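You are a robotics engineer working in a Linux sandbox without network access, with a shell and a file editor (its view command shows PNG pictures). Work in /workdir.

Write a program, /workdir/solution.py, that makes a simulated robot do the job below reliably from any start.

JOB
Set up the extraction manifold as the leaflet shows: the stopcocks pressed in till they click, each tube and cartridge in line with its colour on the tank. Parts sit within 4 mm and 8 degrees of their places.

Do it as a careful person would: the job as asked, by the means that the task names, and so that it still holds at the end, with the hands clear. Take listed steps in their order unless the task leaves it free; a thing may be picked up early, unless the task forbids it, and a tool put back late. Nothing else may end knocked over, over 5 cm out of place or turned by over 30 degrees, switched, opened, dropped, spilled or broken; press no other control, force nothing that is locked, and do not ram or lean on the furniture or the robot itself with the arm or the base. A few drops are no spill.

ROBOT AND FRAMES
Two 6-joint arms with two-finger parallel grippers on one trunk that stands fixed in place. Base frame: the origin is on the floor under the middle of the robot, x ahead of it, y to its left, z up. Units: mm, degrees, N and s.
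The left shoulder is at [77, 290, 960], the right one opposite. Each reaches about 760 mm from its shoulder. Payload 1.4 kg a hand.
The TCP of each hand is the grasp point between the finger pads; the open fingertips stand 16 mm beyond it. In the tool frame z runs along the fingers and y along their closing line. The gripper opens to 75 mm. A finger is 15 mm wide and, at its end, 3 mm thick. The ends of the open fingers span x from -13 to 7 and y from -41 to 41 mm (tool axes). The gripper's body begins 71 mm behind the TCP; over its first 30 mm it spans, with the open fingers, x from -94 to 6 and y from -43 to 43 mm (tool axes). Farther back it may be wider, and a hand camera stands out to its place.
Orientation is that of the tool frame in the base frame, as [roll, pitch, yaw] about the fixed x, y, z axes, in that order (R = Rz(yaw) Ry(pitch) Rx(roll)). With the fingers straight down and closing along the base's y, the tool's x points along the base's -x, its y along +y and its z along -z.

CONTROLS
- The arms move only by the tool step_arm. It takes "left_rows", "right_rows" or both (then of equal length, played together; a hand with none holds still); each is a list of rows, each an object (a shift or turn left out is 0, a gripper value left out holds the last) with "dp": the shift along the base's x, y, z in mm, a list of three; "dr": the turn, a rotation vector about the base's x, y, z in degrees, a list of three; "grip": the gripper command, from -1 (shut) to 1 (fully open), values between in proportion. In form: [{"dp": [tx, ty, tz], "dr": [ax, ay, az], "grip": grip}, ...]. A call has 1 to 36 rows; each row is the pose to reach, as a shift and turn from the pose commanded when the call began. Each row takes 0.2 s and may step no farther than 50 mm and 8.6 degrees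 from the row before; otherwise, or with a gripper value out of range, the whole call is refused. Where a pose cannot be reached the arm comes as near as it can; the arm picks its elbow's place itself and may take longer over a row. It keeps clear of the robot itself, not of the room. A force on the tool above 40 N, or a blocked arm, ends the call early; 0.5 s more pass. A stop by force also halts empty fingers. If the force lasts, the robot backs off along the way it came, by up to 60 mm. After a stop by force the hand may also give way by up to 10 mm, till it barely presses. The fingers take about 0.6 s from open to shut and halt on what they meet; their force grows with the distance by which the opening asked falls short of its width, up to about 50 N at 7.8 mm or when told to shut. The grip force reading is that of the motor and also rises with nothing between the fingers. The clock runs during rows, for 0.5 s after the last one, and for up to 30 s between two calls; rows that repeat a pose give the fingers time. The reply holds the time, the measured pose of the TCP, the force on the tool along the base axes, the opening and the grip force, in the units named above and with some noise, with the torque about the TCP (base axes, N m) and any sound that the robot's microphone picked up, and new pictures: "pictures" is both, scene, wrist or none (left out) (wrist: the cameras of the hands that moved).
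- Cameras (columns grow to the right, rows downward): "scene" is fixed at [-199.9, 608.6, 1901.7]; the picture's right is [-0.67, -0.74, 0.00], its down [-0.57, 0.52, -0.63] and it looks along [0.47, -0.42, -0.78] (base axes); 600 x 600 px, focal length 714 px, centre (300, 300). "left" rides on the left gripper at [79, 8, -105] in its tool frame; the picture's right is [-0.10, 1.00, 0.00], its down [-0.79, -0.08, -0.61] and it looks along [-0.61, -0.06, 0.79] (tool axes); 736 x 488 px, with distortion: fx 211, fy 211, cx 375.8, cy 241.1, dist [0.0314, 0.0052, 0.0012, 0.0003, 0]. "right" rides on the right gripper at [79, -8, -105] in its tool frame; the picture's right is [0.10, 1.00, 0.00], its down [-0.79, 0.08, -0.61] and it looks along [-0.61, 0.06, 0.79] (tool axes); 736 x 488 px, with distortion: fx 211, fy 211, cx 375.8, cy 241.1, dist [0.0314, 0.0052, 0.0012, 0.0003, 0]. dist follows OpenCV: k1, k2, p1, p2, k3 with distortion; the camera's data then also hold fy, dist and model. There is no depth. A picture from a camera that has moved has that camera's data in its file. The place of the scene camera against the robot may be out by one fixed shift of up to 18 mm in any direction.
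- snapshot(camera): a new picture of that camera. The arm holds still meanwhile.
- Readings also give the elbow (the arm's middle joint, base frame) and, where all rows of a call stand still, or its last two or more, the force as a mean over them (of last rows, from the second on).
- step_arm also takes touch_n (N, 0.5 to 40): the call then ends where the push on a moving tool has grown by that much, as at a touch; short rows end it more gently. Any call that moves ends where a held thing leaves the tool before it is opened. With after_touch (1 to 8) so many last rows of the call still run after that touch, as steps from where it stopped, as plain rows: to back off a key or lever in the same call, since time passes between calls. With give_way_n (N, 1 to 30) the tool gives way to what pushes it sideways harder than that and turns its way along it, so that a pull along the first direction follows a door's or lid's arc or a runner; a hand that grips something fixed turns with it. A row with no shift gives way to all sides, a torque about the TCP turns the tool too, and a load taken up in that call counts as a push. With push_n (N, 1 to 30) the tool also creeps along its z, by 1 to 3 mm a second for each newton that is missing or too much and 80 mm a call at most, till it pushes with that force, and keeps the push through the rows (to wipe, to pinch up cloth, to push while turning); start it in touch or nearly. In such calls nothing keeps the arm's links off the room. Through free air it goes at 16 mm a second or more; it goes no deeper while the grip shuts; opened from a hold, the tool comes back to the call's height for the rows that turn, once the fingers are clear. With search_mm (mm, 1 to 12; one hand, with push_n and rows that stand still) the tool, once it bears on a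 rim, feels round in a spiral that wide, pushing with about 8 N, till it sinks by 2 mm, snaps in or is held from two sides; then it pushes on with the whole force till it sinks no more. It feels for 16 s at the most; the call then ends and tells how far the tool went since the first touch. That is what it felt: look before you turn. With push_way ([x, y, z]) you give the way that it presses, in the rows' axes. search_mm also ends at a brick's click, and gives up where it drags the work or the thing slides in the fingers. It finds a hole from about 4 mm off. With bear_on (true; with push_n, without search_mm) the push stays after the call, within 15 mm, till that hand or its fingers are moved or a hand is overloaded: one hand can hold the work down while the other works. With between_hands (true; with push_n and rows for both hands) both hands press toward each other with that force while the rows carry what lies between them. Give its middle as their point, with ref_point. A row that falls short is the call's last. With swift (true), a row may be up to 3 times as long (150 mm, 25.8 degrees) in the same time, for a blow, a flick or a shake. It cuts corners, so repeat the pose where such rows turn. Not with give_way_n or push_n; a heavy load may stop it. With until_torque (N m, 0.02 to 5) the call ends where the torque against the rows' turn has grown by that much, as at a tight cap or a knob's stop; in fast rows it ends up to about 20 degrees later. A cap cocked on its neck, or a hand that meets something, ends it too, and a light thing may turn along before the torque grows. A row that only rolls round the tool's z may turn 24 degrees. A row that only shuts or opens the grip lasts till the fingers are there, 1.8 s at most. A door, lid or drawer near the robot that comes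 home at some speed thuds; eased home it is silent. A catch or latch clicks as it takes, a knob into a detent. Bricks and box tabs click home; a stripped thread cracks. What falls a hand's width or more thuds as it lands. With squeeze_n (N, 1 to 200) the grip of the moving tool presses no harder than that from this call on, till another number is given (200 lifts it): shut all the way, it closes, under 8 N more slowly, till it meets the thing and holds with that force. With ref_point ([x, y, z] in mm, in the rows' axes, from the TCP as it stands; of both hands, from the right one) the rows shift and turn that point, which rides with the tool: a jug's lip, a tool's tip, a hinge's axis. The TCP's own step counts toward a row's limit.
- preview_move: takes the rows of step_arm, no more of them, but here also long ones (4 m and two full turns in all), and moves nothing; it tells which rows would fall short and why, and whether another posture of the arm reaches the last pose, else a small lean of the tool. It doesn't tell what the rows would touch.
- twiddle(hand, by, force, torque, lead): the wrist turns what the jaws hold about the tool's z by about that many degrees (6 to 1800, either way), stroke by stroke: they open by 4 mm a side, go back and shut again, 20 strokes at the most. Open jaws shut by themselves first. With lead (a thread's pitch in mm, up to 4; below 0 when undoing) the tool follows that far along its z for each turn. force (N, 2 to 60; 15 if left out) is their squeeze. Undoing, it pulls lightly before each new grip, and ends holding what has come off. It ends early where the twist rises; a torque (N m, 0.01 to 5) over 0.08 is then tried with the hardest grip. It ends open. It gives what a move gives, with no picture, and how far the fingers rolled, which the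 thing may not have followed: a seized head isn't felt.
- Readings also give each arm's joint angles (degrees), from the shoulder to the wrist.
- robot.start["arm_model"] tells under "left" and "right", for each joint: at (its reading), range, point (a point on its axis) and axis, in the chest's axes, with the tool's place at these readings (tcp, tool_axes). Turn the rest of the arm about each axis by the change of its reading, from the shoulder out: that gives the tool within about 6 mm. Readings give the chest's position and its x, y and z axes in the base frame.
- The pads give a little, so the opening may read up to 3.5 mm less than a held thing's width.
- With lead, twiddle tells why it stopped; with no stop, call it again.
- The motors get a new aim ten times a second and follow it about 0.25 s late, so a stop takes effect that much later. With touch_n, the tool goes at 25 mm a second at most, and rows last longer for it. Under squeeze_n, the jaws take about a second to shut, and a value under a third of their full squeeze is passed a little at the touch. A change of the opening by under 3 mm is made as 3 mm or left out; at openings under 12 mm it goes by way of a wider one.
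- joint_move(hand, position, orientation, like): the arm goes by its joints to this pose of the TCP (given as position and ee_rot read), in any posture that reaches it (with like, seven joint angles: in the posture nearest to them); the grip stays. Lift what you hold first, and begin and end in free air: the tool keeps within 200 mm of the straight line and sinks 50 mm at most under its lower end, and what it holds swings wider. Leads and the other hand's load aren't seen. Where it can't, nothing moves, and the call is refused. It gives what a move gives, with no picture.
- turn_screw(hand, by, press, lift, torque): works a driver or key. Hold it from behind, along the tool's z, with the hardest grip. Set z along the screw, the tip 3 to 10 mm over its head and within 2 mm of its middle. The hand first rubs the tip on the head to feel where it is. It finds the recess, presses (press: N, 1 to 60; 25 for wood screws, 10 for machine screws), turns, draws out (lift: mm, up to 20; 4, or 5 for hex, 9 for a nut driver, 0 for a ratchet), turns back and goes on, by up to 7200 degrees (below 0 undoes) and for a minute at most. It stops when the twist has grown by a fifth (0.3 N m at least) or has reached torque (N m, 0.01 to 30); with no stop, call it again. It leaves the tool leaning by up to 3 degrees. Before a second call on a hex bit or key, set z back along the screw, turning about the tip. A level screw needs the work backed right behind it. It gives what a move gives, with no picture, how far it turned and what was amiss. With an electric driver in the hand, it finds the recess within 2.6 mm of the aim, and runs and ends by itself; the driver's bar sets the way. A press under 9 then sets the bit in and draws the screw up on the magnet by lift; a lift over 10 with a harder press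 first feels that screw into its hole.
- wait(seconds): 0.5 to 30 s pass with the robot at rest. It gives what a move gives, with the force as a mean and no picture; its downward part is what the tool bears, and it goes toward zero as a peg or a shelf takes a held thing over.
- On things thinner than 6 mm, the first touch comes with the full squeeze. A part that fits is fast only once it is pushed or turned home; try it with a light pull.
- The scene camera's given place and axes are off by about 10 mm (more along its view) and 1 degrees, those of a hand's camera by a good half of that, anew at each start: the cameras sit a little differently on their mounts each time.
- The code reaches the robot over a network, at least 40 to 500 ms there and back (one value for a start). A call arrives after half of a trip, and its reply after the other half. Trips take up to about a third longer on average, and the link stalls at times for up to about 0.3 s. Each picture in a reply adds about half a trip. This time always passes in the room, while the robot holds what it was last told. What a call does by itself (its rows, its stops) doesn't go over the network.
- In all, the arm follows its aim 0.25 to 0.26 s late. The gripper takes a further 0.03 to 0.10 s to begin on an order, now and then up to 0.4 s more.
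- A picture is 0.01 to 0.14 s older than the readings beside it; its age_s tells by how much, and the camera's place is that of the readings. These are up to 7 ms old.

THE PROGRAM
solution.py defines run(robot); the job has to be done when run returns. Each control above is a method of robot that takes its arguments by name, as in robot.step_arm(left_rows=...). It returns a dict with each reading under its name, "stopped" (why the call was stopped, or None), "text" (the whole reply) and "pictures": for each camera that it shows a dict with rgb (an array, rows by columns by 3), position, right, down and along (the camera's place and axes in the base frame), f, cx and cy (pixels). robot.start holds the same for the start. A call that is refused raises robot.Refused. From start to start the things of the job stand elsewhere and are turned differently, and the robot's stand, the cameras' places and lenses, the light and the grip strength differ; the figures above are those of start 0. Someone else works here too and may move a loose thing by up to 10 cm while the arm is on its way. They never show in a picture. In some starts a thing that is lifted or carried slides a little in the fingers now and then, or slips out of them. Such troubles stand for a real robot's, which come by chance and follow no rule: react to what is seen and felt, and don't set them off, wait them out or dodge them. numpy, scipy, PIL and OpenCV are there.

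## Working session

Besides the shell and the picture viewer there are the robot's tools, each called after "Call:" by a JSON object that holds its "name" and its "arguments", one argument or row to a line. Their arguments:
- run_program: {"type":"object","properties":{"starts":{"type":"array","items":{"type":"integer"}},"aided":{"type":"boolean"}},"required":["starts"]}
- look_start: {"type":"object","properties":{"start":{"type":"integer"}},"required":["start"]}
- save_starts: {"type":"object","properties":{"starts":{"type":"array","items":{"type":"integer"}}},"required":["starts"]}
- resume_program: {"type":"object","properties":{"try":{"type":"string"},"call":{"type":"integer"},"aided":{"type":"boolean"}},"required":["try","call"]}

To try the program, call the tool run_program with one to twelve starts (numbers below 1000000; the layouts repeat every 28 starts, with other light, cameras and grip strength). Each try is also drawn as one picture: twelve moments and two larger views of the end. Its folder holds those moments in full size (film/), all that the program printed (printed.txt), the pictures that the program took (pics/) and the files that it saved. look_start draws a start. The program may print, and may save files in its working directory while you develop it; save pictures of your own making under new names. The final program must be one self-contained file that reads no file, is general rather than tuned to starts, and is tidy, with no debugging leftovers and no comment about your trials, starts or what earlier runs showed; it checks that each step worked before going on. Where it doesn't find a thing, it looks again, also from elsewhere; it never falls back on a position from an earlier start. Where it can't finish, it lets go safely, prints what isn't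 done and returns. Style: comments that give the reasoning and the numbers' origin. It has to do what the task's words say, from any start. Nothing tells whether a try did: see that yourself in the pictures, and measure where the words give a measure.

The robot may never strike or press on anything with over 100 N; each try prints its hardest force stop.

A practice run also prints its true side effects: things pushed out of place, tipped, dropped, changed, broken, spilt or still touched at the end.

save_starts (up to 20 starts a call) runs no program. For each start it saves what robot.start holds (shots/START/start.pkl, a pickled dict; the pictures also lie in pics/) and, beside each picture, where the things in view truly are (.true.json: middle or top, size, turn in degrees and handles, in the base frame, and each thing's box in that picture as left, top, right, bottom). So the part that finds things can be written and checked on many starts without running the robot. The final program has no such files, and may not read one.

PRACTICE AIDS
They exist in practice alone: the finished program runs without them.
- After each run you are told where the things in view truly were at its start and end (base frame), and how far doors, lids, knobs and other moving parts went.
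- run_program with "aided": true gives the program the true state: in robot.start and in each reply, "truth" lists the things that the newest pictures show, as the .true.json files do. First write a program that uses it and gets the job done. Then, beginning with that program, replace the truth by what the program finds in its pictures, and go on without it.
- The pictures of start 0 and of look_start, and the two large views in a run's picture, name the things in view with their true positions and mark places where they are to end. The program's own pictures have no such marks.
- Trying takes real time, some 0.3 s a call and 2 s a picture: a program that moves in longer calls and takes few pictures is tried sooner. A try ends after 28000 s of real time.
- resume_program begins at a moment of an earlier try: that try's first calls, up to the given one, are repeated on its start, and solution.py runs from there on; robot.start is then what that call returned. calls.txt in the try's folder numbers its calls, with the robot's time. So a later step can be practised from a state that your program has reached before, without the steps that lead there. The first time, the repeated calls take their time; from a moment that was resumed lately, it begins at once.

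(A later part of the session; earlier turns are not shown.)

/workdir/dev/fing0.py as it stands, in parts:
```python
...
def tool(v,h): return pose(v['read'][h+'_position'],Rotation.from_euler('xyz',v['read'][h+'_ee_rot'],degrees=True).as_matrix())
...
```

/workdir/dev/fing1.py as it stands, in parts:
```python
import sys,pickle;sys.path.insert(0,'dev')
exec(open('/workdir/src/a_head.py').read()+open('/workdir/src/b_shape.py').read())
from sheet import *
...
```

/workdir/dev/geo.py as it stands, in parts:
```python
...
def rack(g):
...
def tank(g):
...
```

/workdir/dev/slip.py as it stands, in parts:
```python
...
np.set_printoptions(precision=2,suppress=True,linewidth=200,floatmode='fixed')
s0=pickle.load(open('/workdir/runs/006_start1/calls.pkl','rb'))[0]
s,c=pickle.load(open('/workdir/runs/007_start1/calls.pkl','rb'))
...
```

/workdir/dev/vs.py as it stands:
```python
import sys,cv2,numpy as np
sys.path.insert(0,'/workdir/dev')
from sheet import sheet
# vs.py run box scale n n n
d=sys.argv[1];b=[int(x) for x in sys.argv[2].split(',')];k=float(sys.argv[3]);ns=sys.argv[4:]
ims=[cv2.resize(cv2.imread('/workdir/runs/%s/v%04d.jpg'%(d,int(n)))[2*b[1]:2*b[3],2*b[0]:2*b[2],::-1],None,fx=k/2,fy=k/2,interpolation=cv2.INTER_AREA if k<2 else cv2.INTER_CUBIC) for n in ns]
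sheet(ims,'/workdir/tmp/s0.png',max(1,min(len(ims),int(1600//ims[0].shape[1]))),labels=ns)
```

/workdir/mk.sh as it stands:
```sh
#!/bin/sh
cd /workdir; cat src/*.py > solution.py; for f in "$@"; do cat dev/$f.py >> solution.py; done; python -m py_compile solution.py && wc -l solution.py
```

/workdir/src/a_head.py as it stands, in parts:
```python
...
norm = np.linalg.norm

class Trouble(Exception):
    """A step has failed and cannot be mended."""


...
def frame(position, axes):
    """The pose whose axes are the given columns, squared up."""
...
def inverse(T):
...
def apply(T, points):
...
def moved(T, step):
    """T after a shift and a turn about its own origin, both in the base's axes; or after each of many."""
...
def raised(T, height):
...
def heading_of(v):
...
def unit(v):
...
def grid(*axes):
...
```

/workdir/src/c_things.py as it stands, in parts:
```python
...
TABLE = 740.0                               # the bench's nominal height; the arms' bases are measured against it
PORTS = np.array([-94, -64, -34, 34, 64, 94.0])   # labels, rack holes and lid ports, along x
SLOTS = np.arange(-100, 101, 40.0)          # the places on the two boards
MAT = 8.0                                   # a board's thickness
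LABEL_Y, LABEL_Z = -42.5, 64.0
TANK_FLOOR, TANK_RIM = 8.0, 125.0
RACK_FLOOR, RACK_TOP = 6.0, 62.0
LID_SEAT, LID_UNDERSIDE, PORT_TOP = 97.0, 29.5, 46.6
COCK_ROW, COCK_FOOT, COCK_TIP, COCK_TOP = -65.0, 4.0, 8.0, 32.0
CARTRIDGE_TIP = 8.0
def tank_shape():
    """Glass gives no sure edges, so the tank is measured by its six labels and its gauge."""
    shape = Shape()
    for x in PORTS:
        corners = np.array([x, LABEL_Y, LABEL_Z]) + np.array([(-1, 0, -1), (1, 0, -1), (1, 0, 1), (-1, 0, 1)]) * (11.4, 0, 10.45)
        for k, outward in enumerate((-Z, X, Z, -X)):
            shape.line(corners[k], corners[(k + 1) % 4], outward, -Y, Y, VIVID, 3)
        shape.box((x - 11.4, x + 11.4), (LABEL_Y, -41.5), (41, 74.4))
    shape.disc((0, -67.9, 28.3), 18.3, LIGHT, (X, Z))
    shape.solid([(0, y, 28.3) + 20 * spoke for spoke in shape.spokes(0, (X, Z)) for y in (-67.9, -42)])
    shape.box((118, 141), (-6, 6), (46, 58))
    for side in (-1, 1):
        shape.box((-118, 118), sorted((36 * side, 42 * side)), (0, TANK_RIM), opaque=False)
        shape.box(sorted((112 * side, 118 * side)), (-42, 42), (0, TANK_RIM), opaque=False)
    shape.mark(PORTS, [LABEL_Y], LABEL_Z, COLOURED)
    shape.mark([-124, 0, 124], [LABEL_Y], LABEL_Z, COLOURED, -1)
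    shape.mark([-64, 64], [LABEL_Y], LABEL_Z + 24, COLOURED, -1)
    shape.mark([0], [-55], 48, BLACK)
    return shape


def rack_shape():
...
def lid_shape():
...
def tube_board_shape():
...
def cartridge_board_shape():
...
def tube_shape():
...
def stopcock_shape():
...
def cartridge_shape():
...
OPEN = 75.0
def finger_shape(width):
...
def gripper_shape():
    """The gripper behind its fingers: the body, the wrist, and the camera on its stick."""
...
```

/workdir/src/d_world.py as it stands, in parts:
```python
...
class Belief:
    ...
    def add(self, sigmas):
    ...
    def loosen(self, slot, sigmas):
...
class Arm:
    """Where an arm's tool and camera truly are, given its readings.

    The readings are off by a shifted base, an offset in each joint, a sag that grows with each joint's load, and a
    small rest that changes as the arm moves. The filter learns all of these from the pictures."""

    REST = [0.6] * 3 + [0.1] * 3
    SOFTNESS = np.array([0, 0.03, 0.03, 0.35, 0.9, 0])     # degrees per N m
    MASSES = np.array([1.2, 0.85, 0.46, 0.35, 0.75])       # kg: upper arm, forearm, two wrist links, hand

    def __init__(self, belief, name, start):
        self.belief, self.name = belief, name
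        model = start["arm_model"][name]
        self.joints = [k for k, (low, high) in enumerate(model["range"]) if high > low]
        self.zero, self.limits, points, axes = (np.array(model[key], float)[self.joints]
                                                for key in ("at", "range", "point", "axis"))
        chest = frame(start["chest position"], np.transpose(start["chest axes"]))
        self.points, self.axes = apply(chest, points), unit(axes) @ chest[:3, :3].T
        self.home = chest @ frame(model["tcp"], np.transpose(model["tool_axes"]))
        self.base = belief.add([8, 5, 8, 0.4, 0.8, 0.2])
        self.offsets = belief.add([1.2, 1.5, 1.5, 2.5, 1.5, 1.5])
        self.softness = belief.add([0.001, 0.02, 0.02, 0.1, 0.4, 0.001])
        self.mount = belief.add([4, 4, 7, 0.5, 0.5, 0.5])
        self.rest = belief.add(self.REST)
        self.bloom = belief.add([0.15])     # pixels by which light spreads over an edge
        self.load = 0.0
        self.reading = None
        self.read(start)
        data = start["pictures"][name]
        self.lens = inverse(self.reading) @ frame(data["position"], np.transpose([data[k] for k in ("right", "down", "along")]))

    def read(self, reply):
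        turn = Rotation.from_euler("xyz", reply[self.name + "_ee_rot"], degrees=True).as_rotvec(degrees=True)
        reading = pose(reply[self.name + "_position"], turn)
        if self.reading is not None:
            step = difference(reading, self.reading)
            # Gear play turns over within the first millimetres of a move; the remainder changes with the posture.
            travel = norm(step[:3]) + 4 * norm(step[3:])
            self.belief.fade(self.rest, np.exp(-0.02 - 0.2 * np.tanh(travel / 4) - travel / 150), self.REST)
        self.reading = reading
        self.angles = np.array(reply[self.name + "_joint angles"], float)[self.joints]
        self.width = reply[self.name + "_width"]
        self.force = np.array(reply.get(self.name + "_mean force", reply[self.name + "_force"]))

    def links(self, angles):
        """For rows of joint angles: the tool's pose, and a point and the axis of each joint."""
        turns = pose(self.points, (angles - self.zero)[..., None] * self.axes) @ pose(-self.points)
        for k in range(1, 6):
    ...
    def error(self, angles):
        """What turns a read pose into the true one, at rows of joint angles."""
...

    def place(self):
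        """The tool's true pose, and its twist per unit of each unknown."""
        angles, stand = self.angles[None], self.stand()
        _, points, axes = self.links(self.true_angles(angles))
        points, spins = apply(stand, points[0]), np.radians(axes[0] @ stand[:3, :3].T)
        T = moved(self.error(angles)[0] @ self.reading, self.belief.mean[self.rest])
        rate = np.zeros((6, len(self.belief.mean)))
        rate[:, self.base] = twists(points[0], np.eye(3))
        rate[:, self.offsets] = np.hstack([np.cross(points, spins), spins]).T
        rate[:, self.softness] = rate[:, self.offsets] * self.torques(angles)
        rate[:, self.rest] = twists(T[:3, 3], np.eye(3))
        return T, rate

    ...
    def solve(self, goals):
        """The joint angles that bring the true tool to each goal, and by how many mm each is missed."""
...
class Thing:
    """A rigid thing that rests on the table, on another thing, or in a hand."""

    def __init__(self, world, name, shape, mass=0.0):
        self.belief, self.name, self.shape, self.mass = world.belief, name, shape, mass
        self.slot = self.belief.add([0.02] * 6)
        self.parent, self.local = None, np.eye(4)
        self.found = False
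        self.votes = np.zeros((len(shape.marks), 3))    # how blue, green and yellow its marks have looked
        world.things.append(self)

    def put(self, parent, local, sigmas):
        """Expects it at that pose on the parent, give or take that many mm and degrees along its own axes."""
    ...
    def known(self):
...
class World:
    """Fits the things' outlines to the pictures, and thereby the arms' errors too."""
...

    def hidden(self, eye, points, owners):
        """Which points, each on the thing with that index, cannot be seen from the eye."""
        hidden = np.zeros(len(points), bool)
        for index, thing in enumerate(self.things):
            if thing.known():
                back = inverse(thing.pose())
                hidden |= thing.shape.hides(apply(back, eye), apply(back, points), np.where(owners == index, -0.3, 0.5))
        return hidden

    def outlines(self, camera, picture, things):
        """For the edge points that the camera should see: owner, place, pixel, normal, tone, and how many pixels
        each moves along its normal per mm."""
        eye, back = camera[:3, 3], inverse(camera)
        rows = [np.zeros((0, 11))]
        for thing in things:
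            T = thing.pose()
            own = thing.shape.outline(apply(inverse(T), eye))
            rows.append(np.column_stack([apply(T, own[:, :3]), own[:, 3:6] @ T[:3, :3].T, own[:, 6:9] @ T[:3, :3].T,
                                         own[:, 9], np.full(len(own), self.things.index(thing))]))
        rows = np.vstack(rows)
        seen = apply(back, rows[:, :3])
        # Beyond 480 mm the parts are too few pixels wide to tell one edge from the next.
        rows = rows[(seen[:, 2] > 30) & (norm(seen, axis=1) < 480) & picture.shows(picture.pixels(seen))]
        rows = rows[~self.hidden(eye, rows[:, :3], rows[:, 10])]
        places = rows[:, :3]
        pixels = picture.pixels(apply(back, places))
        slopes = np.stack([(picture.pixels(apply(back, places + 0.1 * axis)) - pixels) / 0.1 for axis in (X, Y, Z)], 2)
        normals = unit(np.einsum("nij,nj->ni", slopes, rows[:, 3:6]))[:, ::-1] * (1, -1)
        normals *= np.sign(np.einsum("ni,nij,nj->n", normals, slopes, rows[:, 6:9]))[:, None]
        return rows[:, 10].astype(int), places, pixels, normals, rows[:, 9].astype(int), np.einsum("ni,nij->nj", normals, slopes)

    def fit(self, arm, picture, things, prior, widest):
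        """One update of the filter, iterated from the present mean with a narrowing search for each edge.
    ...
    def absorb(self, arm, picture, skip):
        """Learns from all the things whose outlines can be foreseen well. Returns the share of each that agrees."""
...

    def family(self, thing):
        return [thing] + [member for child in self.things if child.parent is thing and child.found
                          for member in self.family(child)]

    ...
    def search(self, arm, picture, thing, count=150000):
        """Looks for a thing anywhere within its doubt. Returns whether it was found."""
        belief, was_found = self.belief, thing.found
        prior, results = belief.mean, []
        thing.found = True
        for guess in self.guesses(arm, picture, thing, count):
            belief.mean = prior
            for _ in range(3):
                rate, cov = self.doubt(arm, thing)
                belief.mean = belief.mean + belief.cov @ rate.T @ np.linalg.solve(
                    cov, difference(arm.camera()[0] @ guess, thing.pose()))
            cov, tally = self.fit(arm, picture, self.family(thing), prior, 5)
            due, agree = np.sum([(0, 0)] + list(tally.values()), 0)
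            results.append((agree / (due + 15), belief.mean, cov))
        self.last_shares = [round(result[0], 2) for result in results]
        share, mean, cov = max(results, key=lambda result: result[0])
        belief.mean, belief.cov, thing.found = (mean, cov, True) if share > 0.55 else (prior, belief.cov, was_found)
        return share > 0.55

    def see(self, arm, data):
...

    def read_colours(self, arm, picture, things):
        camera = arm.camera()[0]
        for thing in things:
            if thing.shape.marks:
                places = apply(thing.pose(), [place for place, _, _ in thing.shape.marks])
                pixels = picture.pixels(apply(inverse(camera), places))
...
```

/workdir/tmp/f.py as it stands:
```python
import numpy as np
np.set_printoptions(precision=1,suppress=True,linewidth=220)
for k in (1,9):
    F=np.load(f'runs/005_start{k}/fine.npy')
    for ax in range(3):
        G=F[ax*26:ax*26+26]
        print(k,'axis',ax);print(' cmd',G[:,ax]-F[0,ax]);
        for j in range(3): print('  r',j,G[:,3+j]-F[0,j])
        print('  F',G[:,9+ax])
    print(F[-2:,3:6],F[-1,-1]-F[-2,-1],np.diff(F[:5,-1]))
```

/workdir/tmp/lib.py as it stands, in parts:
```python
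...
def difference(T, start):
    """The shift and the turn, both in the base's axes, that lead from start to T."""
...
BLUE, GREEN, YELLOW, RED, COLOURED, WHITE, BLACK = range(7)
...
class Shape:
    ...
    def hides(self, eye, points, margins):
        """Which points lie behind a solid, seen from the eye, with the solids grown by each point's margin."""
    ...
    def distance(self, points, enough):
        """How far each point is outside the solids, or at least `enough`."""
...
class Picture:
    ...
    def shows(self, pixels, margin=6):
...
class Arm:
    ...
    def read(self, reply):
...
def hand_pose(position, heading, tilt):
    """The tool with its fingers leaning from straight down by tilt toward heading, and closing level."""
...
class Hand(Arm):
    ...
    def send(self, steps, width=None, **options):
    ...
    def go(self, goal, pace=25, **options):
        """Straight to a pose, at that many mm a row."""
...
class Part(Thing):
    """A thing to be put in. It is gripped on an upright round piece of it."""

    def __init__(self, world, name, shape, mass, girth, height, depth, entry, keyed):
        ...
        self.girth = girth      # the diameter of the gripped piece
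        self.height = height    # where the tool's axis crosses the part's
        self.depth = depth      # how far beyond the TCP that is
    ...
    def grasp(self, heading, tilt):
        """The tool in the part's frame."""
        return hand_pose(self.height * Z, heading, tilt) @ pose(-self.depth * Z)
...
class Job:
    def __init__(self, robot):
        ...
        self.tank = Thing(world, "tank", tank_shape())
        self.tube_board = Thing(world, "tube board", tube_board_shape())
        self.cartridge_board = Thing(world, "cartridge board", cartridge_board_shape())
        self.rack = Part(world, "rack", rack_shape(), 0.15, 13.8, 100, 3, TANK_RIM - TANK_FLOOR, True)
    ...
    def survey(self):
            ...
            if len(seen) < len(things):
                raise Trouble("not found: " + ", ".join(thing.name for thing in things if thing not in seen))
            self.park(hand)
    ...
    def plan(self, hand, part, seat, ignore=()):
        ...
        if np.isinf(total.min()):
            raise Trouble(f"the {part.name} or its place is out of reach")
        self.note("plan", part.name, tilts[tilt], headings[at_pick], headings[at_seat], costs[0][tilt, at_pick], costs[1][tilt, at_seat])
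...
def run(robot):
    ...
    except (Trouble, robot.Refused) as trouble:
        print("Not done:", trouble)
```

```bash
cd /workdir && cat > dev/ex6.py <<'E'
def _run(robot):
    job = Job(robot); h = job.right; rng = np.random.default_rng(1); out = []
    h.other.go(hand_pose((400, 380, 1000), 0, 30))
    for pi, (p, hd, tilt) in enumerate((((540, 135, 960), 25, 55), ((540, -40, 960), 20, 30))):
        h.go(hand_pose(p, hd, tilt))
        for name, shape in (("one", [1]), ("hold", [1, 1, 1]), ("ramp", [.25, .5, .75, 1]), ("slow", np.linspace(.1, 1, 10)), ("shake", None)):
            total = np.zeros(3)
            for k in range(14):
                d = rng.normal(size=3) * .8 - .3 * total; total += d
                st = np.r_[d, 0, 0, 0]; r0 = h.reading
                if shape is None:
                    rows = [st + a * np.array([1, 1, 1, 0, 0, 0]) for a in (2.5, -2, 1.5, -1, .5, 0)]
                else:
                    rows = [st * a for a in shape]
                h.send(rows); r1 = h.reading
                h.send(np.zeros((1, 6))); r2 = h.reading
                if k % 3 == 0: h.read(robot.wait(seconds=3))
                out.append((pi, name, d, difference(r1, r0), difference(r2, r0), difference(h.reading, r0), k % 3 == 0))
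    pickle.dump(out, open("out.pkl", "wb"))
E
./mk.sh debug ex6
```

```text
1125 solution.py
```

Call:
{"name": "run_program", "arguments": {
  "starts": [1,4]
}}

```text
start 1: the program ran to its end; ended at 546 s after 333 calls; force stops 0; side effects: none; picture: runs/009_start1/film.png
truly, at the start (base frame, mm): manifold tank middle [529.0, 29.0, 802.0], turned -89.0 degrees; manifold rack middle [554.0, -263.0, 803.0], turned -88.0 degrees; manifold lid middle [416.0, 339.0, 780.0], turned -83.0 degrees; collection tube middle [547.0, 295.0, 798.0], turned -83.0 degrees; collection tube middle [532.0, 414.0, 798.0], turned -83.0 degrees; collection tube middle [527.0, 454.0, 798.0], turned -83.0 degrees; collection tube middle [542.0, 335.0, 798.0], turned -83.0 degrees; collection tube middle [552.0, 255.0, 798.0], turned -83.0 degrees; collection tube middle [537.0, 374.0, 798.0], turned -83.0 degrees; extraction cartridge middle [444.0, -246.0, 785.0], turned -88.0 degrees; extraction cartridge middle [447.0, -366.0, 785.0], turned -88.0 degrees; extraction cartridge middle [445.0, -286.0, 785.0], turned -88.0 degrees; extraction cartridge middle [442.0, -166.0, 785.0], turned -88.0 degrees; extraction cartridge middle [443.0, -206.0, 785.0], turned -88.0 degrees; extraction cartridge middle [446.0, -326.0, 785.0], turned -88.0 degrees; stopcock middle [373.0, -168.0, 768.0], turned -88.0 degrees
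truly, at the end (base frame, mm): manifold tank middle [529.0, 29.0, 802.0], turned -89.0 degrees; manifold rack middle [554.0, -263.0, 803.0], turned -88.0 degrees; manifold lid middle [416.0, 339.0, 780.0], turned -83.0 degrees; collection tube middle [547.0, 295.0, 798.0], turned -83.0 degrees; collection tube middle [532.0, 414.0, 798.0], turned -83.0 degrees; collection tube middle [527.0, 454.0, 798.0], turned -83.0 degrees; collection tube middle [542.0, 335.0, 798.0], turned -83.0 degrees; collection tube middle [552.0, 255.0, 798.0], turned -83.0 degrees; collection tube middle [537.0, 374.0, 798.0], turned -83.0 degrees; extraction cartridge middle [444.0, -246.0, 785.0], turned -88.0 degrees; extraction cartridge middle [447.0, -366.0, 785.0], turned -88.0 degrees; extraction cartridge middle [445.0, -286.0, 785.0], turned -88.0 degrees; extraction cartridge middle [442.0, -166.0, 785.0], turned -88.0 degrees; extraction cartridge middle [443.0, -206.0, 785.0], turned -88.0 degrees; extraction cartridge middle [446.0, -326.0, 785.0], turned -88.0 degrees; stopcock middle [373.0, -168.0, 768.0], turned -88.0 degrees
real 304

start 4: the program ran to its end; ended at 518 s after 333 calls; force stops 0; side effects: none; picture: runs/009_start4/film.png
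truly, at the start (base frame, mm): manifold tank middle [505.0, 6.0, 802.0], turned -81.0 degrees; manifold rack middle [615.0, -305.0, 803.0], turned -82.0 degrees; manifold lid middle [467.0, 332.0, 780.0], turned -96.0 degrees; collection tube middle [585.0, 259.0, 798.0], turned -96.0 degrees; collection tube middle [598.0, 378.0, 798.0], turned -96.0 degrees; collection tube middle [602.0, 418.0, 798.0], turned -96.0 degrees; collection tube middle [589.0, 299.0, 798.0], turned -96.0 degrees; collection tube middle [581.0, 219.0, 798.0], turned -96.0 degrees; collection tube middle [593.0, 338.0, 798.0], turned -96.0 degrees; extraction cartridge middle [504.0, -300.0, 785.0], turned -82.0 degrees; extraction cartridge middle [520.0, -419.0, 785.0], turned -82.0 degrees; extraction cartridge middle [509.0, -340.0, 785.0], turned -82.0 degrees; extraction cartridge middle [493.0, -221.0, 785.0], turned -82.0 degrees; extraction cartridge middle [498.0, -261.0, 785.0], turned -82.0 degrees; extraction cartridge middle [515.0, -380.0, 785.0], turned -82.0 degrees; stopcock middle [424.0, -231.0, 768.0], turned -82.0 degrees
truly, at the end (base frame, mm): manifold tank middle [505.0, 6.0, 802.0], turned -81.0 degrees; manifold rack middle [615.0, -305.0, 803.0], turned -82.0 degrees; manifold lid middle [467.0, 332.0, 780.0], turned -96.0 degrees; collection tube middle [585.0, 259.0, 798.0], turned -96.0 degrees; collection tube middle [598.0, 378.0, 798.0], turned -96.0 degrees; collection tube middle [602.0, 418.0, 798.0], turned -96.0 degrees; collection tube middle [589.0, 299.0, 798.0], turned -96.0 degrees; collection tube middle [581.0, 219.0, 798.0], turned -96.0 degrees; collection tube middle [593.0, 338.0, 798.0], turned -96.0 degrees; extraction cartridge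 middle [504.0, -300.0, 785.0], turned -82.0 degrees; extraction cartridge middle [520.0, -419.0, 785.0], turned -82.0 degrees; extraction cartridge middle [509.0, -340.0, 785.0], turned -82.0 degrees; extraction cartridge middle [493.0, -221.0, 785.0], turned -82.0 degrees; extraction cartridge middle [498.0, -261.0, 785.0], turned -82.0 degrees; extraction cartridge middle [515.0, -380.0, 785.0], turned -82.0 degrees; stopcock middle [424.0, -231.0, 768.0], turned -82.0 degrees
real 293
```

```bash
cd /workdir && python - <<'E'
import pickle,numpy as np
np.set_printoptions(precision=2,suppress=True,linewidth=200,floatmode='fixed')
for s in (1,4):
    o=pickle.load(open('runs/009_start%d/out.pkl'%s,'rb'))
    for pi in (0,1):
        for name in ("one","hold","ramp","slow","shake"):
            R=[x for x in o if x[0]==pi and x[1]==name][1:]
            e1=np.array([x[3][:3]-x[2] for x in R]);e2=np.array([x[4][:3]-x[2] for x in R]);c=np.array([x[4][:3]-x[3][:3] for x in R]);w=np.array([x[5][:3]-x[4][:3] for x in R if x[6]])
            rms=lambda a:np.sqrt((a**2).mean(0))
            print(s,pi,name.ljust(6),'err',rms(e1),'after still',rms(e2),'creep',rms(c),'wait',rms(w))
for x in o[:14]: print(x[2],x[3][:3],x[4][:3],x[5][:3])
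E
```

```text
1 0 one    err [0.76 0.69 2.44] after still [0.78 0.70 2.64] creep [0.18 0.10 0.37] wait [0.09 0.09 0.09]
1 0 hold   err [0.47 0.71 2.03] after still [0.48 0.72 2.03] creep [0.04 0.03 0.03] wait [0.05 0.07 0.12]
1 0 ramp   err [0.89 0.59 1.81] after still [0.83 0.59 1.73] creep [0.15 0.07 0.34] wait [0.11 0.13 0.71]
1 0 slow   err [0.82 0.65 2.06] after still [0.81 0.65 2.02] creep [0.03 0.07 0.17] wait [0.05 0.05 0.19]
1 0 shake  err [0.62 0.51 1.41] after still [0.63 0.57 1.48] creep [0.08 0.13 0.16] wait [0.30 0.31 0.82]
1 1 one    err [0.78 0.66 1.39] after still [0.82 0.67 1.44] creep [0.07 0.11 0.16] wait [0.09 0.05 0.11]
1 1 hold   err [0.75 0.48 1.45] after still [0.76 0.48 1.44] creep [0.05 0.03 0.05] wait [0.07 0.07 0.17]
1 1 ramp   err [0.57 0.46 1.80] after still [0.59 0.46 1.75] creep [0.06 0.07 0.16] wait [0.21 0.05 0.25]
1 1 slow   err [0.50 0.69 1.36] after still [0.51 0.69 1.34] creep [0.03 0.03 0.07] wait [0.07 0.05 0.19]
1 1 shake  err [0.73 0.58 1.18] after still [0.74 0.60 1.20] creep [0.08 0.06 0.14] wait [0.07 0.05 0.19]
4 0 one    err [0.55 0.49 2.13] after still [0.52 0.56 2.38] creep [0.23 0.26 0.78] wait [0.05 0.13 0.10]
4 0 hold   err [0.73 0.47 2.10] after still [0.72 0.46 2.09] creep [0.03 0.04 0.08] wait [0.07 0.07 0.16]
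4 0 ramp   err [0.73 0.46 1.83] after still [0.73 0.48 1.82] creep [0.06 0.06 0.12] wait [0.13 0.17 0.27]
4 0 slow   err [0.54 0.50 2.13] after still [0.55 0.53 2.05] creep [0.04 0.06 0.24] wait [0.09 0.00 0.21]
4 0 shake  err [0.41 0.23 1.06] after still [0.43 0.28 1.22] creep [0.18 0.16 0.51] wait [0.00 0.07 0.22]
4 1 one    err [1.05 0.47 1.75] after still [1.12 0.51 1.83] creep [0.15 0.20 0.34] wait [0.07 0.10 0.27]
4 1 hold   err [1.13 0.65 2.07] after still [1.15 0.64 2.06] creep [0.05 0.05 0.06] wait [0.07 0.00 0.21]
4 1 ramp   err [1.04 0.81 2.26] after still [1.04 0.82 2.26] creep [0.04 0.03 0.06] wait [0.07 0.05 0.07]
4 1 slow   err [0.73 0.49 1.77] after still [0.74 0.47 1.77] creep [0.04 0.05 0.05] wait [0.26 0.07 0.26]
4 1 shake  err [0.35 0.46 0.87] after still [0.44 0.46 0.87] creep [0.13 0.06 0.20] wait [0.09 0.05 0.17]
[0.28 0.66 0.26] [0.10 0.60 0.70] [0.10 0.70 0.70] [0.10 0.70 0.80]
[-1.13  0.53  0.28] [-0.30  0.40  0.10] [-0.30  0.40  0.00] [-0.30  0.40  0.00]
[-0.17  0.11  0.13] [-0.40  0.20 -0.10] [-0.40  0.20 -0.10] [-0.40  0.20 -0.10]
[ 0.54 -0.37  0.24] [ 0.40 -0.40 -0.30] [ 0.50 -0.50 -0.20] [ 0.50 -0.30 -0.10]
[-0.44 -0.41 -0.66] [-0.60 -1.20 -2.60] [-0.60 -1.20 -2.60] [-0.60 -1.20 -2.60]
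[ 0.76 -0.12 -0.31] [-0.30  0.00 -1.00] [ 0.20 -0.30 -0.30] [ 0.20 -0.30 -0.30]
[-0.57 -0.32  0.02] [-0.50  0.00 -0.90] [-1.00 -0.50 -2.60] [-1.00 -0.60 -2.50]
[0.00 1.01 0.82] [0.50 1.40 3.00] [0.50 1.50 3.10] [0.50 1.50 3.10]
[-1.95 -1.84 -0.37] [-2.10 -2.50 -2.40] [-2.10 -2.30 -3.10] [-2.10 -2.30 -3.10]
[0.47 0.40 0.05] [0.00 0.00 0.10] [0.00 0.00 0.10] [-0.10 -0.10  0.20]
[ 2.36 -0.78 -0.44] [ 3.50 -0.30  5.30] [ 3.40 -0.30  4.40] [ 3.40 -0.30  4.40]
[1.59 0.86 0.52] [1.90 1.90 1.50] [2.00 1.90 1.60] [2.00 1.90 1.60]
[-0.93 -1.23 -0.03] [-1.20 -1.70 -3.30] [-1.60 -2.40 -5.10] [-1.60 -2.50 -5.00]
[-0.15 -0.53 -0.70] [ 0.20 -0.20 -0.90] [ 0.20 -0.30 -0.80] [ 0.20 -0.30 -0.80]
```

```bash
cd /workdir && python dev/vs.py 007_start1 200,130,520,400 2.4 55 56 131 132
```

```text
(no output)
```

View /workdir/tmp/s0.png

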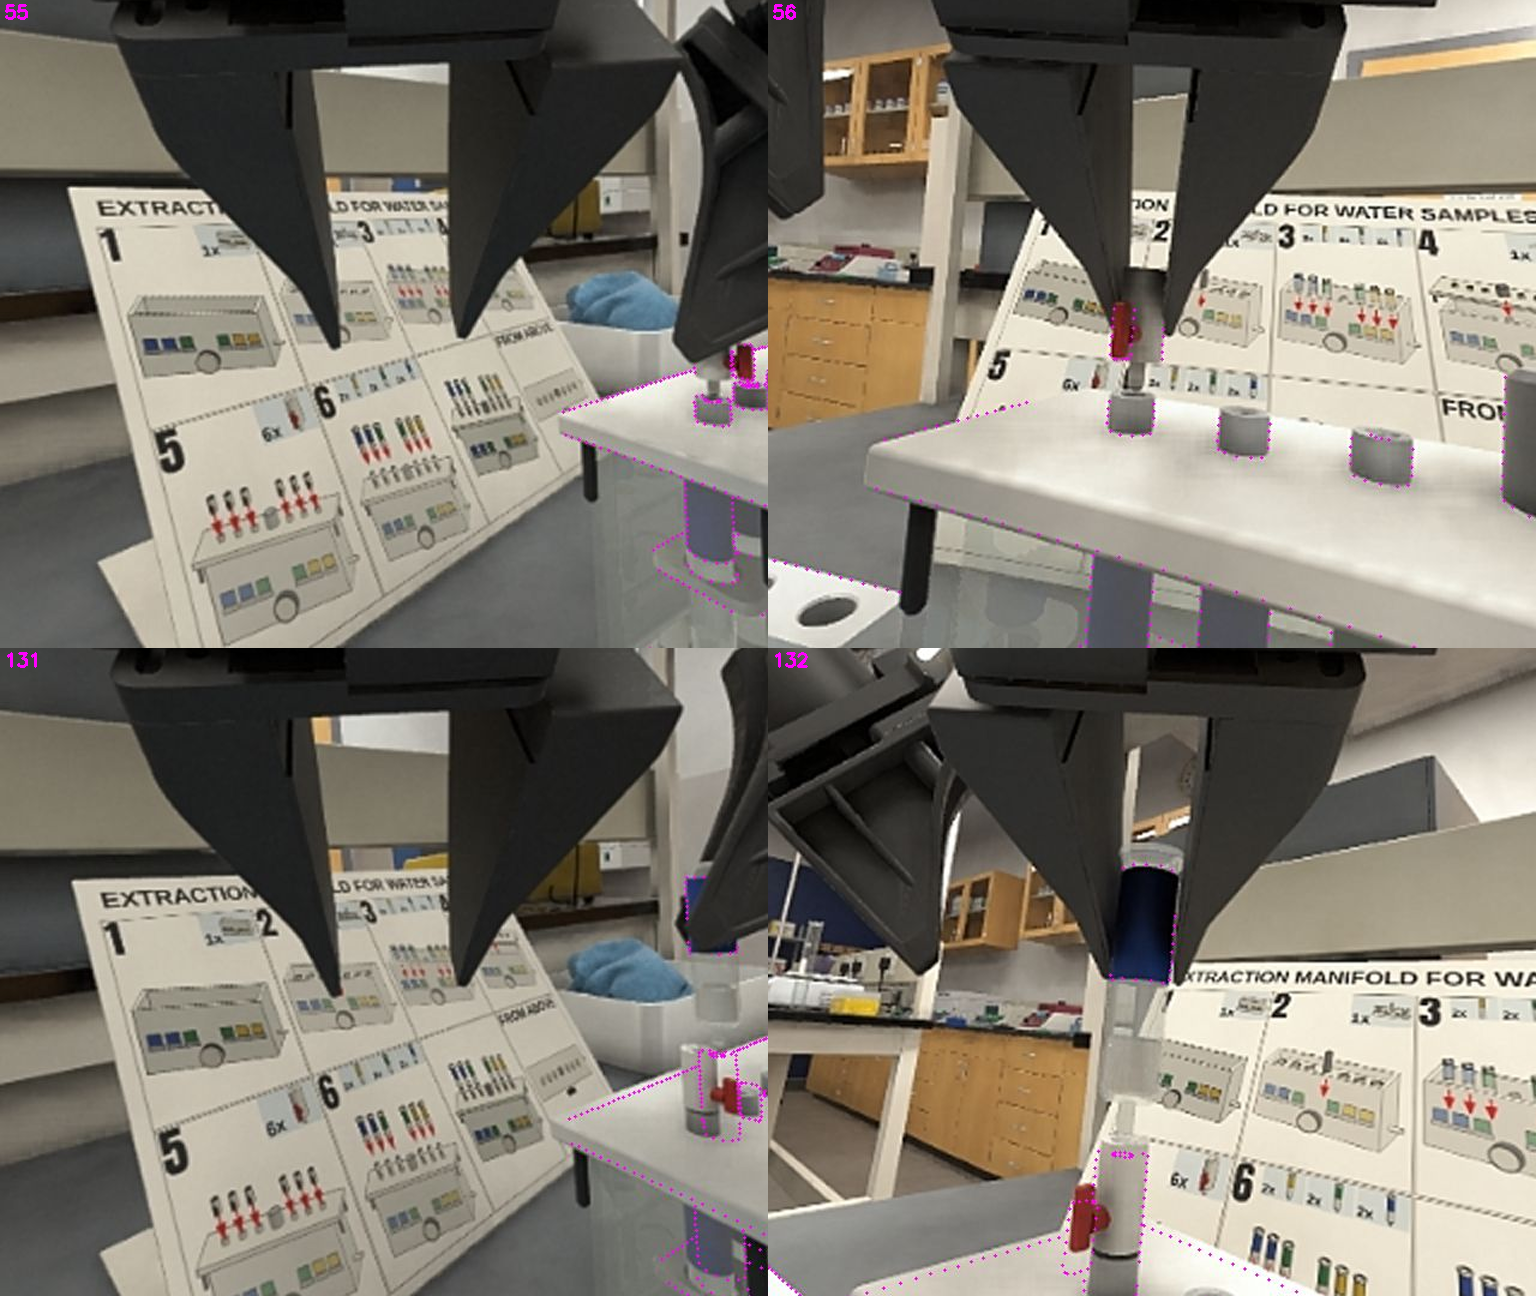

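```bash
cd /workdir && grep -h "\* plan" runs/006_start*/log.txt | cut -c1-80; python - <<'E'
import re,numpy as np,glob
for name in ('tank','rack','lid','tube B','cartrB'):
    v=[float(x) for f in glob.glob('/workdir/runs/006_start*/log.txt') for x in re.findall(r' '+name+r' (\d\.\d\d)',open(f).read())]
    print(name,len(v),np.sort(v)[:12],np.median(v))
E
grep -h "released\|before rel" runs/006_start4/log.txt | cut -c1-100
```

```text
32 * plan rack 50.0 90.0 90.0 2.5 12.4
76 * plan tube 40.0 80.0 80.0 2.0 22.4
128 * plan tube 40.0 90.0 80.0 2.0 5.5
166 * plan tube 35.0 90.0 80.0 1.8 4.2
214 * plan tube 25.0 100.0 70.0 1.3 1.3
248 * plan tube 25.0 80.0 90.0 1.3 2.8
281 * plan tube 35.0 100.0 100.0 1.8 24.5
314 * plan lid 30.0 80.0 80.0 1.6 1.9
30 * plan rack 35.0 100.0 100.0 2.1 2.0
83 * plan tube 55.0 90.0 40.0 2.8 36.5
125 * plan tube 40.0 100.0 30.0 2.0 10.6
176 * plan tube 35.0 100.0 70.0 1.8 4.7
215 * plan tube 35.0 120.0 80.0 1.9 2.7
251 * plan tube 30.0 90.0 20.0 1.5 3.4
296 * plan tube 35.0 100.0 100.0 1.8 27.1
338 * plan lid 30.0 60.0 60.0 3.3 1.6
tank 132 [0.33 0.39 0.49 0.52 0.52 0.53 0.55 0.55 0.58 0.6  0.6  0.62] 0.83
rack 157 [0.05 0.11 0.11 0.15 0.16 0.16 0.23 0.24 0.25 0.32 0.33 0.33] 0.61
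lid 69 [0.76 0.77 0.78 0.78 0.79 0.79 0.82 0.83 0.85 0.85 0.85 0.87] 1.0
tube B 89 [0.45 0.61 0.64 0.71 0.71 0.82 0.82 0.85 0.88 0.88 0.88 0.88] 1.0
cartrB 115 [0.   0.   0.   0.   0.27 0.32 0.41 0.41 0.42 0.43 0.45 0.5 ] 0.98
78 * before release [ 0.6  1.2  1.2  0.2 -0.3  0.1]
82 * released [ 0.1  0.8  1.2  0.  -0.1  0.1]
121 * before release [ 2.5 -2.2  5.  -1.3 -0.1  0.4]
125 * released [ 0.1 -0.4  1.3 -1.1  0.9 -0. ]
172 * before release [ 1.3 -1.7  1.2 -0.1 -0.2 -0.1]
176 * released [ 0.7 -0.4  1.4  0.3  0.4 -0. ]
211 * before release [ 0.6 -0.7  1.2 -0.2 -0.3  0. ]
215 * released [ 0.  0.  0.  0.  0. -0.]
247 * before release [ 0.9 -0.4  0.4  0.3  0.   0.2]
251 * released [ 0.  0.  0.  0. -0. -0.]
292 * before release [-0.5  0.5  1.6 -0.   0.2 -0.2]
296 * released [-0.2  0.1  2.   0.5  0.3 -0. ]
334 * before release [ 0.9  0.1  1.8 -0.2 -0.3 -0. ]
338 * released [ 0.1  0.3  1.2 -0.4  0.4  0. ]
371 * before release [ 1.  -1.6  1.2 -0.4 -0.5 -0.1]
375 * released [ 0.2 -1.1  1.4  0.1  0.1  0.1]
```

```bash
cd /workdir && cp -r src tmp/src_v1 && python - <<'E'
import re
def sub(f,a,b,n=1):
    s=open(f).read(); assert s.count(a)>=1,(f,a); open(f,'w').write(s.replace(a,b) if n==0 else s.replace(a,b,n))
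sub('src/a_head.py','''class Trouble(Exception):
    """A step has failed and cannot be mended."""
''','''class Setback(Exception):
    """A step has gone wrong. Looking again and trying anew may mend it."""
''')
f='src/c_things.py'
sub(f,'-42.5, 64.0','-42.5, 62.7'); sub(f,'(41, 74.4)','(40, 73.1)'); sub(f,'28.3','27',0); sub(f,'[-55], 48','[-55], 47')
sub(f,'RACK_FLOOR, RACK_TOP = 6.0, 62.0','RACK_FLOOR, RACK_TOP = 7.3, 62.0')
f='src/d_world.py'
sub(f,'''    MASSES =''','''    STIFFNESS = np.array([200, 350, 200, 10, 10, 10])      # N m per radian by which a motor is kept from its aim
    MASSES =''')
sub(f,'''        self.read(start)
        data = start["pictures"][name]
        self.lens = inverse(self.reading) @ frame(data["position"], np.transpose([data[k] for k in ("right", "down", "along")]))
''','''        self.read(start)
''')
sub(f,'''reply[self.name + "_force"]))
''','''reply[self.name + "_force"]))
        data = (reply.get("pictures") or {}).get(self.name)
        if data:
            self.lens = inverse(reading) @ frame(data["position"], np.transpose([data[k] for k in ("right", "down", "along")]))
''')
sub(f,'''    def __init__(self, world, name, shape, mass=0.0):
        self.belief, self.name, self.shape, self.mass = world.belief, name, shape, mass
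''','''    def __init__(self, world, name, shape, play=0.0):
        self.belief, self.name, self.shape = world.belief, name, shape
        self.play = play        # how many mm a touch may shift it on what it rests on
''')
sub(f,'''    def place(self):
        T, rate = self.parent''','''    def loosen(self, sigmas):
        self.belief.loosen(self.slot, sigmas)

    def jolt(self):
        """Allows for a touch, which may have shifted it and all that it rests on."""
        self.loosen(self.play * np.array([1, 1, 0.1, 0.05, 0.05, 0.5]))
        if isinstance(self.parent, Thing):
            self.parent.jolt()

    def place(self):
        T, rate = self.parent''')
sub(f,'''    def hidden(self, eye, points, owners):''','''    def obstacles(self, *but):
        """Shape and pose of all that is known, but for these things and the things of these hands."""
        return [(thing.shape, thing.pose()) for thing in self.things
                if thing.known() and thing not in but and not (isinstance(thing.parent, Arm) and thing.parent in but)]

    def hidden(self, eye, points, owners):''')
sub(f,'''    def family(self, thing):''','''    def follow(self, arm, picture, part):
        """Finds out by how much the part in a hand has slid down in the fingers, and allows for that."""
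        part.loosen([0.2, 0.2, 1.2, 0.4, 0.4, 0.2 * part.keyed])
        prior, scores = self.belief.mean, {}
        for slide in (0, 3, 6, 9, 13):
            self.belief.mean = prior.copy()
            self.belief.mean[part.slot][2] -= slide
            start = self.belief.mean
            scores[slide] = self.fit(arm, picture, [part], start, 3)[1].get(part, (0, 0))[1], start
            # Most of the time nothing has slid, and the whole outline says so.
            if slide == 0 and scores[0][0] > 0.9 * part.agreed:
                break
        slide = max(scores, key=lambda slide: scores[slide][0] - 2.5 * (slide > 0))
        part.agreed, self.belief.mean = scores[slide]
        if slide:
            part.loosen([1, 1, 1, 1.5, 1.5, 1 * part.keyed])

    def family(self, thing):''')
sub(f,'''        self.last_shares = [round(result[0], 2) for result in results]
''','')
s=open(f).read()
i=s.index('    def read_colours')
s=s[:i]+'''    def read_marks(self, arm, picture):
        """Notes the colours of the labels and the bands. Returns the small parts whose colour shows where it should."""
        camera, shown = arm.camera()[0], set()
        for thing in self.things:
            marks = [(place, look) for place, look, sign in thing.shape.marks if sign > 0 and look in (RED, COLOURED)]
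            if not marks or not thing.known():
                continue
            places = apply(thing.pose(), [place for place, _ in marks])
            pixels = picture.pixels(apply(inverse(camera), places))
            # The marks lie inside their parts, so look at them from a little nearer.
            nearer = places + 14 * unit(camera[:3, 3] - places)
            clear = picture.shows(pixels) & ~self.hidden(camera[:3, 3], nearer, np.full(len(places), -1))
            for index in np.flatnonzero(clear):
                column, row = pixels[index].round().astype(int)
                red, green, blue = picture.rgb[row, column] / arm.grey
                # Yellow has half a lead in green and green half a lead in yellow, so the greatest lead tells all three.
                leads = np.array([2 * blue - red - green, 2 * green - red - blue, red + green - 2 * blue])
                thing.votes[index] += leads / (red + green + blue + 0.3) * (150 / norm(places[index] - camera[:3, 3])) ** 2
                if len(marks) == 1 and picture.looks[marks[0][1], row - 2:row + 3, column - 2:column + 3].max() > 0.7:
                    shown.add(thing)
        return shown
'''
open(f,'w').write(s)
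E
cat > src/e_hand.py <<'E'
# ---------------------------------------------------------------- moving the hands

def hand_pose(position, heading, tilt):
    """The tool with its fingers leaning from straight down by tilt toward heading, and closing level."""
    return pose(position, np.multiply.outer(heading, Z)) @ pose(degrees=np.multiply.outer(180 - np.array(tilt), Y))


def between(start, end, spacing):
    """Poses along the straight way from start to end, at most that many mm, or a quarter as many degrees, apart."""
    step = difference(end, start)
    count = int(max(norm(step[:3]), 4 * norm(step[3:])) / spacing) + 1
    return moved(start, np.outer(np.arange(1, count + 1) / count, step))


def clearance(poses, points, obstacles, enough):
    """For each pose of a tool, how near these points of it come to the table or an obstacle; `enough` at the most."""
    places = apply(poses, points).reshape(-1, 3)
    nearest = np.minimum(places[:, 2] - TABLE, enough)
    for shape, T in obstacles:
        corners = apply(T, np.vstack([hull.points for hull, _, _ in shape.solids]))
        near = ((places > corners.min(0) - enough) & (places < corners.max(0) + enough)).all(1)
        nearest[near] = np.minimum(nearest[near], shape.distance(apply(inverse(T), places[near]), enough))
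    return nearest.reshape(len(poses), len(points)).min(1)


class Hand(Arm):
    """An arm that moves its true tool, as the filter knows it, and keeps off the things that are known."""

    def __init__(self, robot, world, name):
        super().__init__(world.belief, name, robot.start)
        self.robot, self.world = robot, world
        self.side = 1 if name == "left" else -1
        self.other = self.held = None
        self.calibrated = False
        self.fingers = Thing(world, "fingers", finger_shape(self.width))
        self.gripper = Thing(world, "gripper", gripper_shape())
        for part in (self.fingers, self.gripper):
            part.parent, part.found = self, True
        self.finger_skin, self.gripper_skin = finger_shape(0.02).skin(4), self.gripper.shape.skin(14)

    def pose(self):
        return self.place()[0]

    def send(self, steps, width=None, **options):
        grip = {} if width is None else {"grip": float(np.clip(2 * width / OPEN - 1, -1, 1))}
        rows = [{"dp": step[:3].tolist(), "dr": step[3:].tolist(), **grip} for step in np.array(steps, float)]
        reply = self.robot.step_arm(**{self.name + "_rows": rows}, **options)
        for hand in (self, self.other):
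            hand.read(reply)
        self.fingers.shape = finger_shape(self.width)
        part = self.held
        # The pads give by up to 3.5 mm; fingers that are nearer than that hold nothing.
        if part and self.width < part.girth - 5:
            self.held, self.load = None, 0
            part.fall()
            raise Setback(f"the {part.name} has slipped out of the fingers")
        return reply

    def grip(self, width):
        return self.send(np.zeros((2, 6)), width)

    def steps_to(self, goals):
        """The rows that lead to these true poses. They count from the reading, so the arm's present sag is kept."""
        readings = inverse(self.error(self.solve(goals)[0])) @ moved(goals, -self.belief.mean[self.rest])
        return difference(readings, self.reading)

    def go(self, goal, pace=25, **options):
        """Straight to a pose, at that many mm a row."""
        while True:
            way = between(self.pose(), goal, pace)
            if self.send(self.steps_to(way[:36]), **options)["stopped"]:
                raise Setback(f"the {self.name} hand has met something on its way")
            if len(way) <= 36:
                return

    def nudge(self, T, step):
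        """Shifts and turns the pose T, which rides with the tool. Two more rows let the joints stop creeping."""
        steps = self.steps_to(between(self.pose(), moved(T, step) @ inverse(T) @ self.pose(), 5))
        if self.send(np.vstack([steps, steps[-1], steps[-1]]))["stopped"]:
            raise Setback(f"the {self.name} hand is blocked")

    def settle(self, goal, within):
        """The joints stick and slip by about 1 mm, so this repeats small moves till one of them ends near enough."""
        for _ in range(6):
            step = difference(goal, self.pose())
            if norm(step[:2]) < within and abs(step[2]) < 1 + within and norm(step[3:]) < 0.5 + within / 2:
                return
            self.nudge(self.pose(), 0.7 * step)

    def press(self):
        """Pushes straight down, harder and harder till something snaps in, and eases off. Returns whether it did.

        The wrist is twenty times as soft as the elbow, so a hand that is just sent lower pushes along its slant and
        tips the tank. Instead each joint is aimed off by what its share of an upright force takes."""
        angles, (tool, points, axes) = self.angles, self.links(self.angles[None])
        levers = np.cross(axes[0], tool[0, :3, 3] - points[0]) / 1000
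        aims, demand, snapped = [tool[0]], np.zeros(3), False
        for force in np.arange(0, 34, 2.0):
            demand += 2 * Z + (0.2, 0.2, 0.4) * (force * Z - self.force)
            aim = self.links((angles - np.degrees(levers @ demand / self.STIFFNESS))[None])[0][0]
            # With its aim 140 mm or 30 degrees away the arm counts as blocked, and at 40 N it stops.
            offset = difference(aim, aims[0])
            if snapped or norm(offset[:3]) > 125 or norm(offset[3:]) > 26 or norm(self.force) > 35:
                break
            reply = self.send(np.outer([1 / 3, 2 / 3, 1, 1, 1], difference(aim, aims[-1])))
            snapped = any(sound in str(reply.get("heard")) for sound in ("snap", "click"))
            if reply["stopped"]:
                return snapped
            aims.append(aim)
        self.send(difference(np.array(aims[::-1] + aims[:1]), aims[-1]))
        return snapped

    def skin(self, width):
        apart = np.sign(self.finger_skin[:, 1:2]) * width / 2 * Y
        return np.vstack([self.finger_skin + apart, self.gripper_skin])

    def reaches(self, poses):
        """Which poses are in reach with 12 mm to spare outward, for what the model of the arm may be out."""
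        outward = unit((poses[:, :3, 3] - self.points[0]) * (1, 1, 0))
        return self.solve(pose(12 * outward) @ poses)[1] < 1

    def travel(self, goal, width=None):
        """Up, across and down, on the lowest level at which hand and load pass everything by 15 mm."""
        here, obstacles = self.pose(), self.world.obstacles(self)
        points = self.skin(max(self.width, width or 0))
        if self.held:
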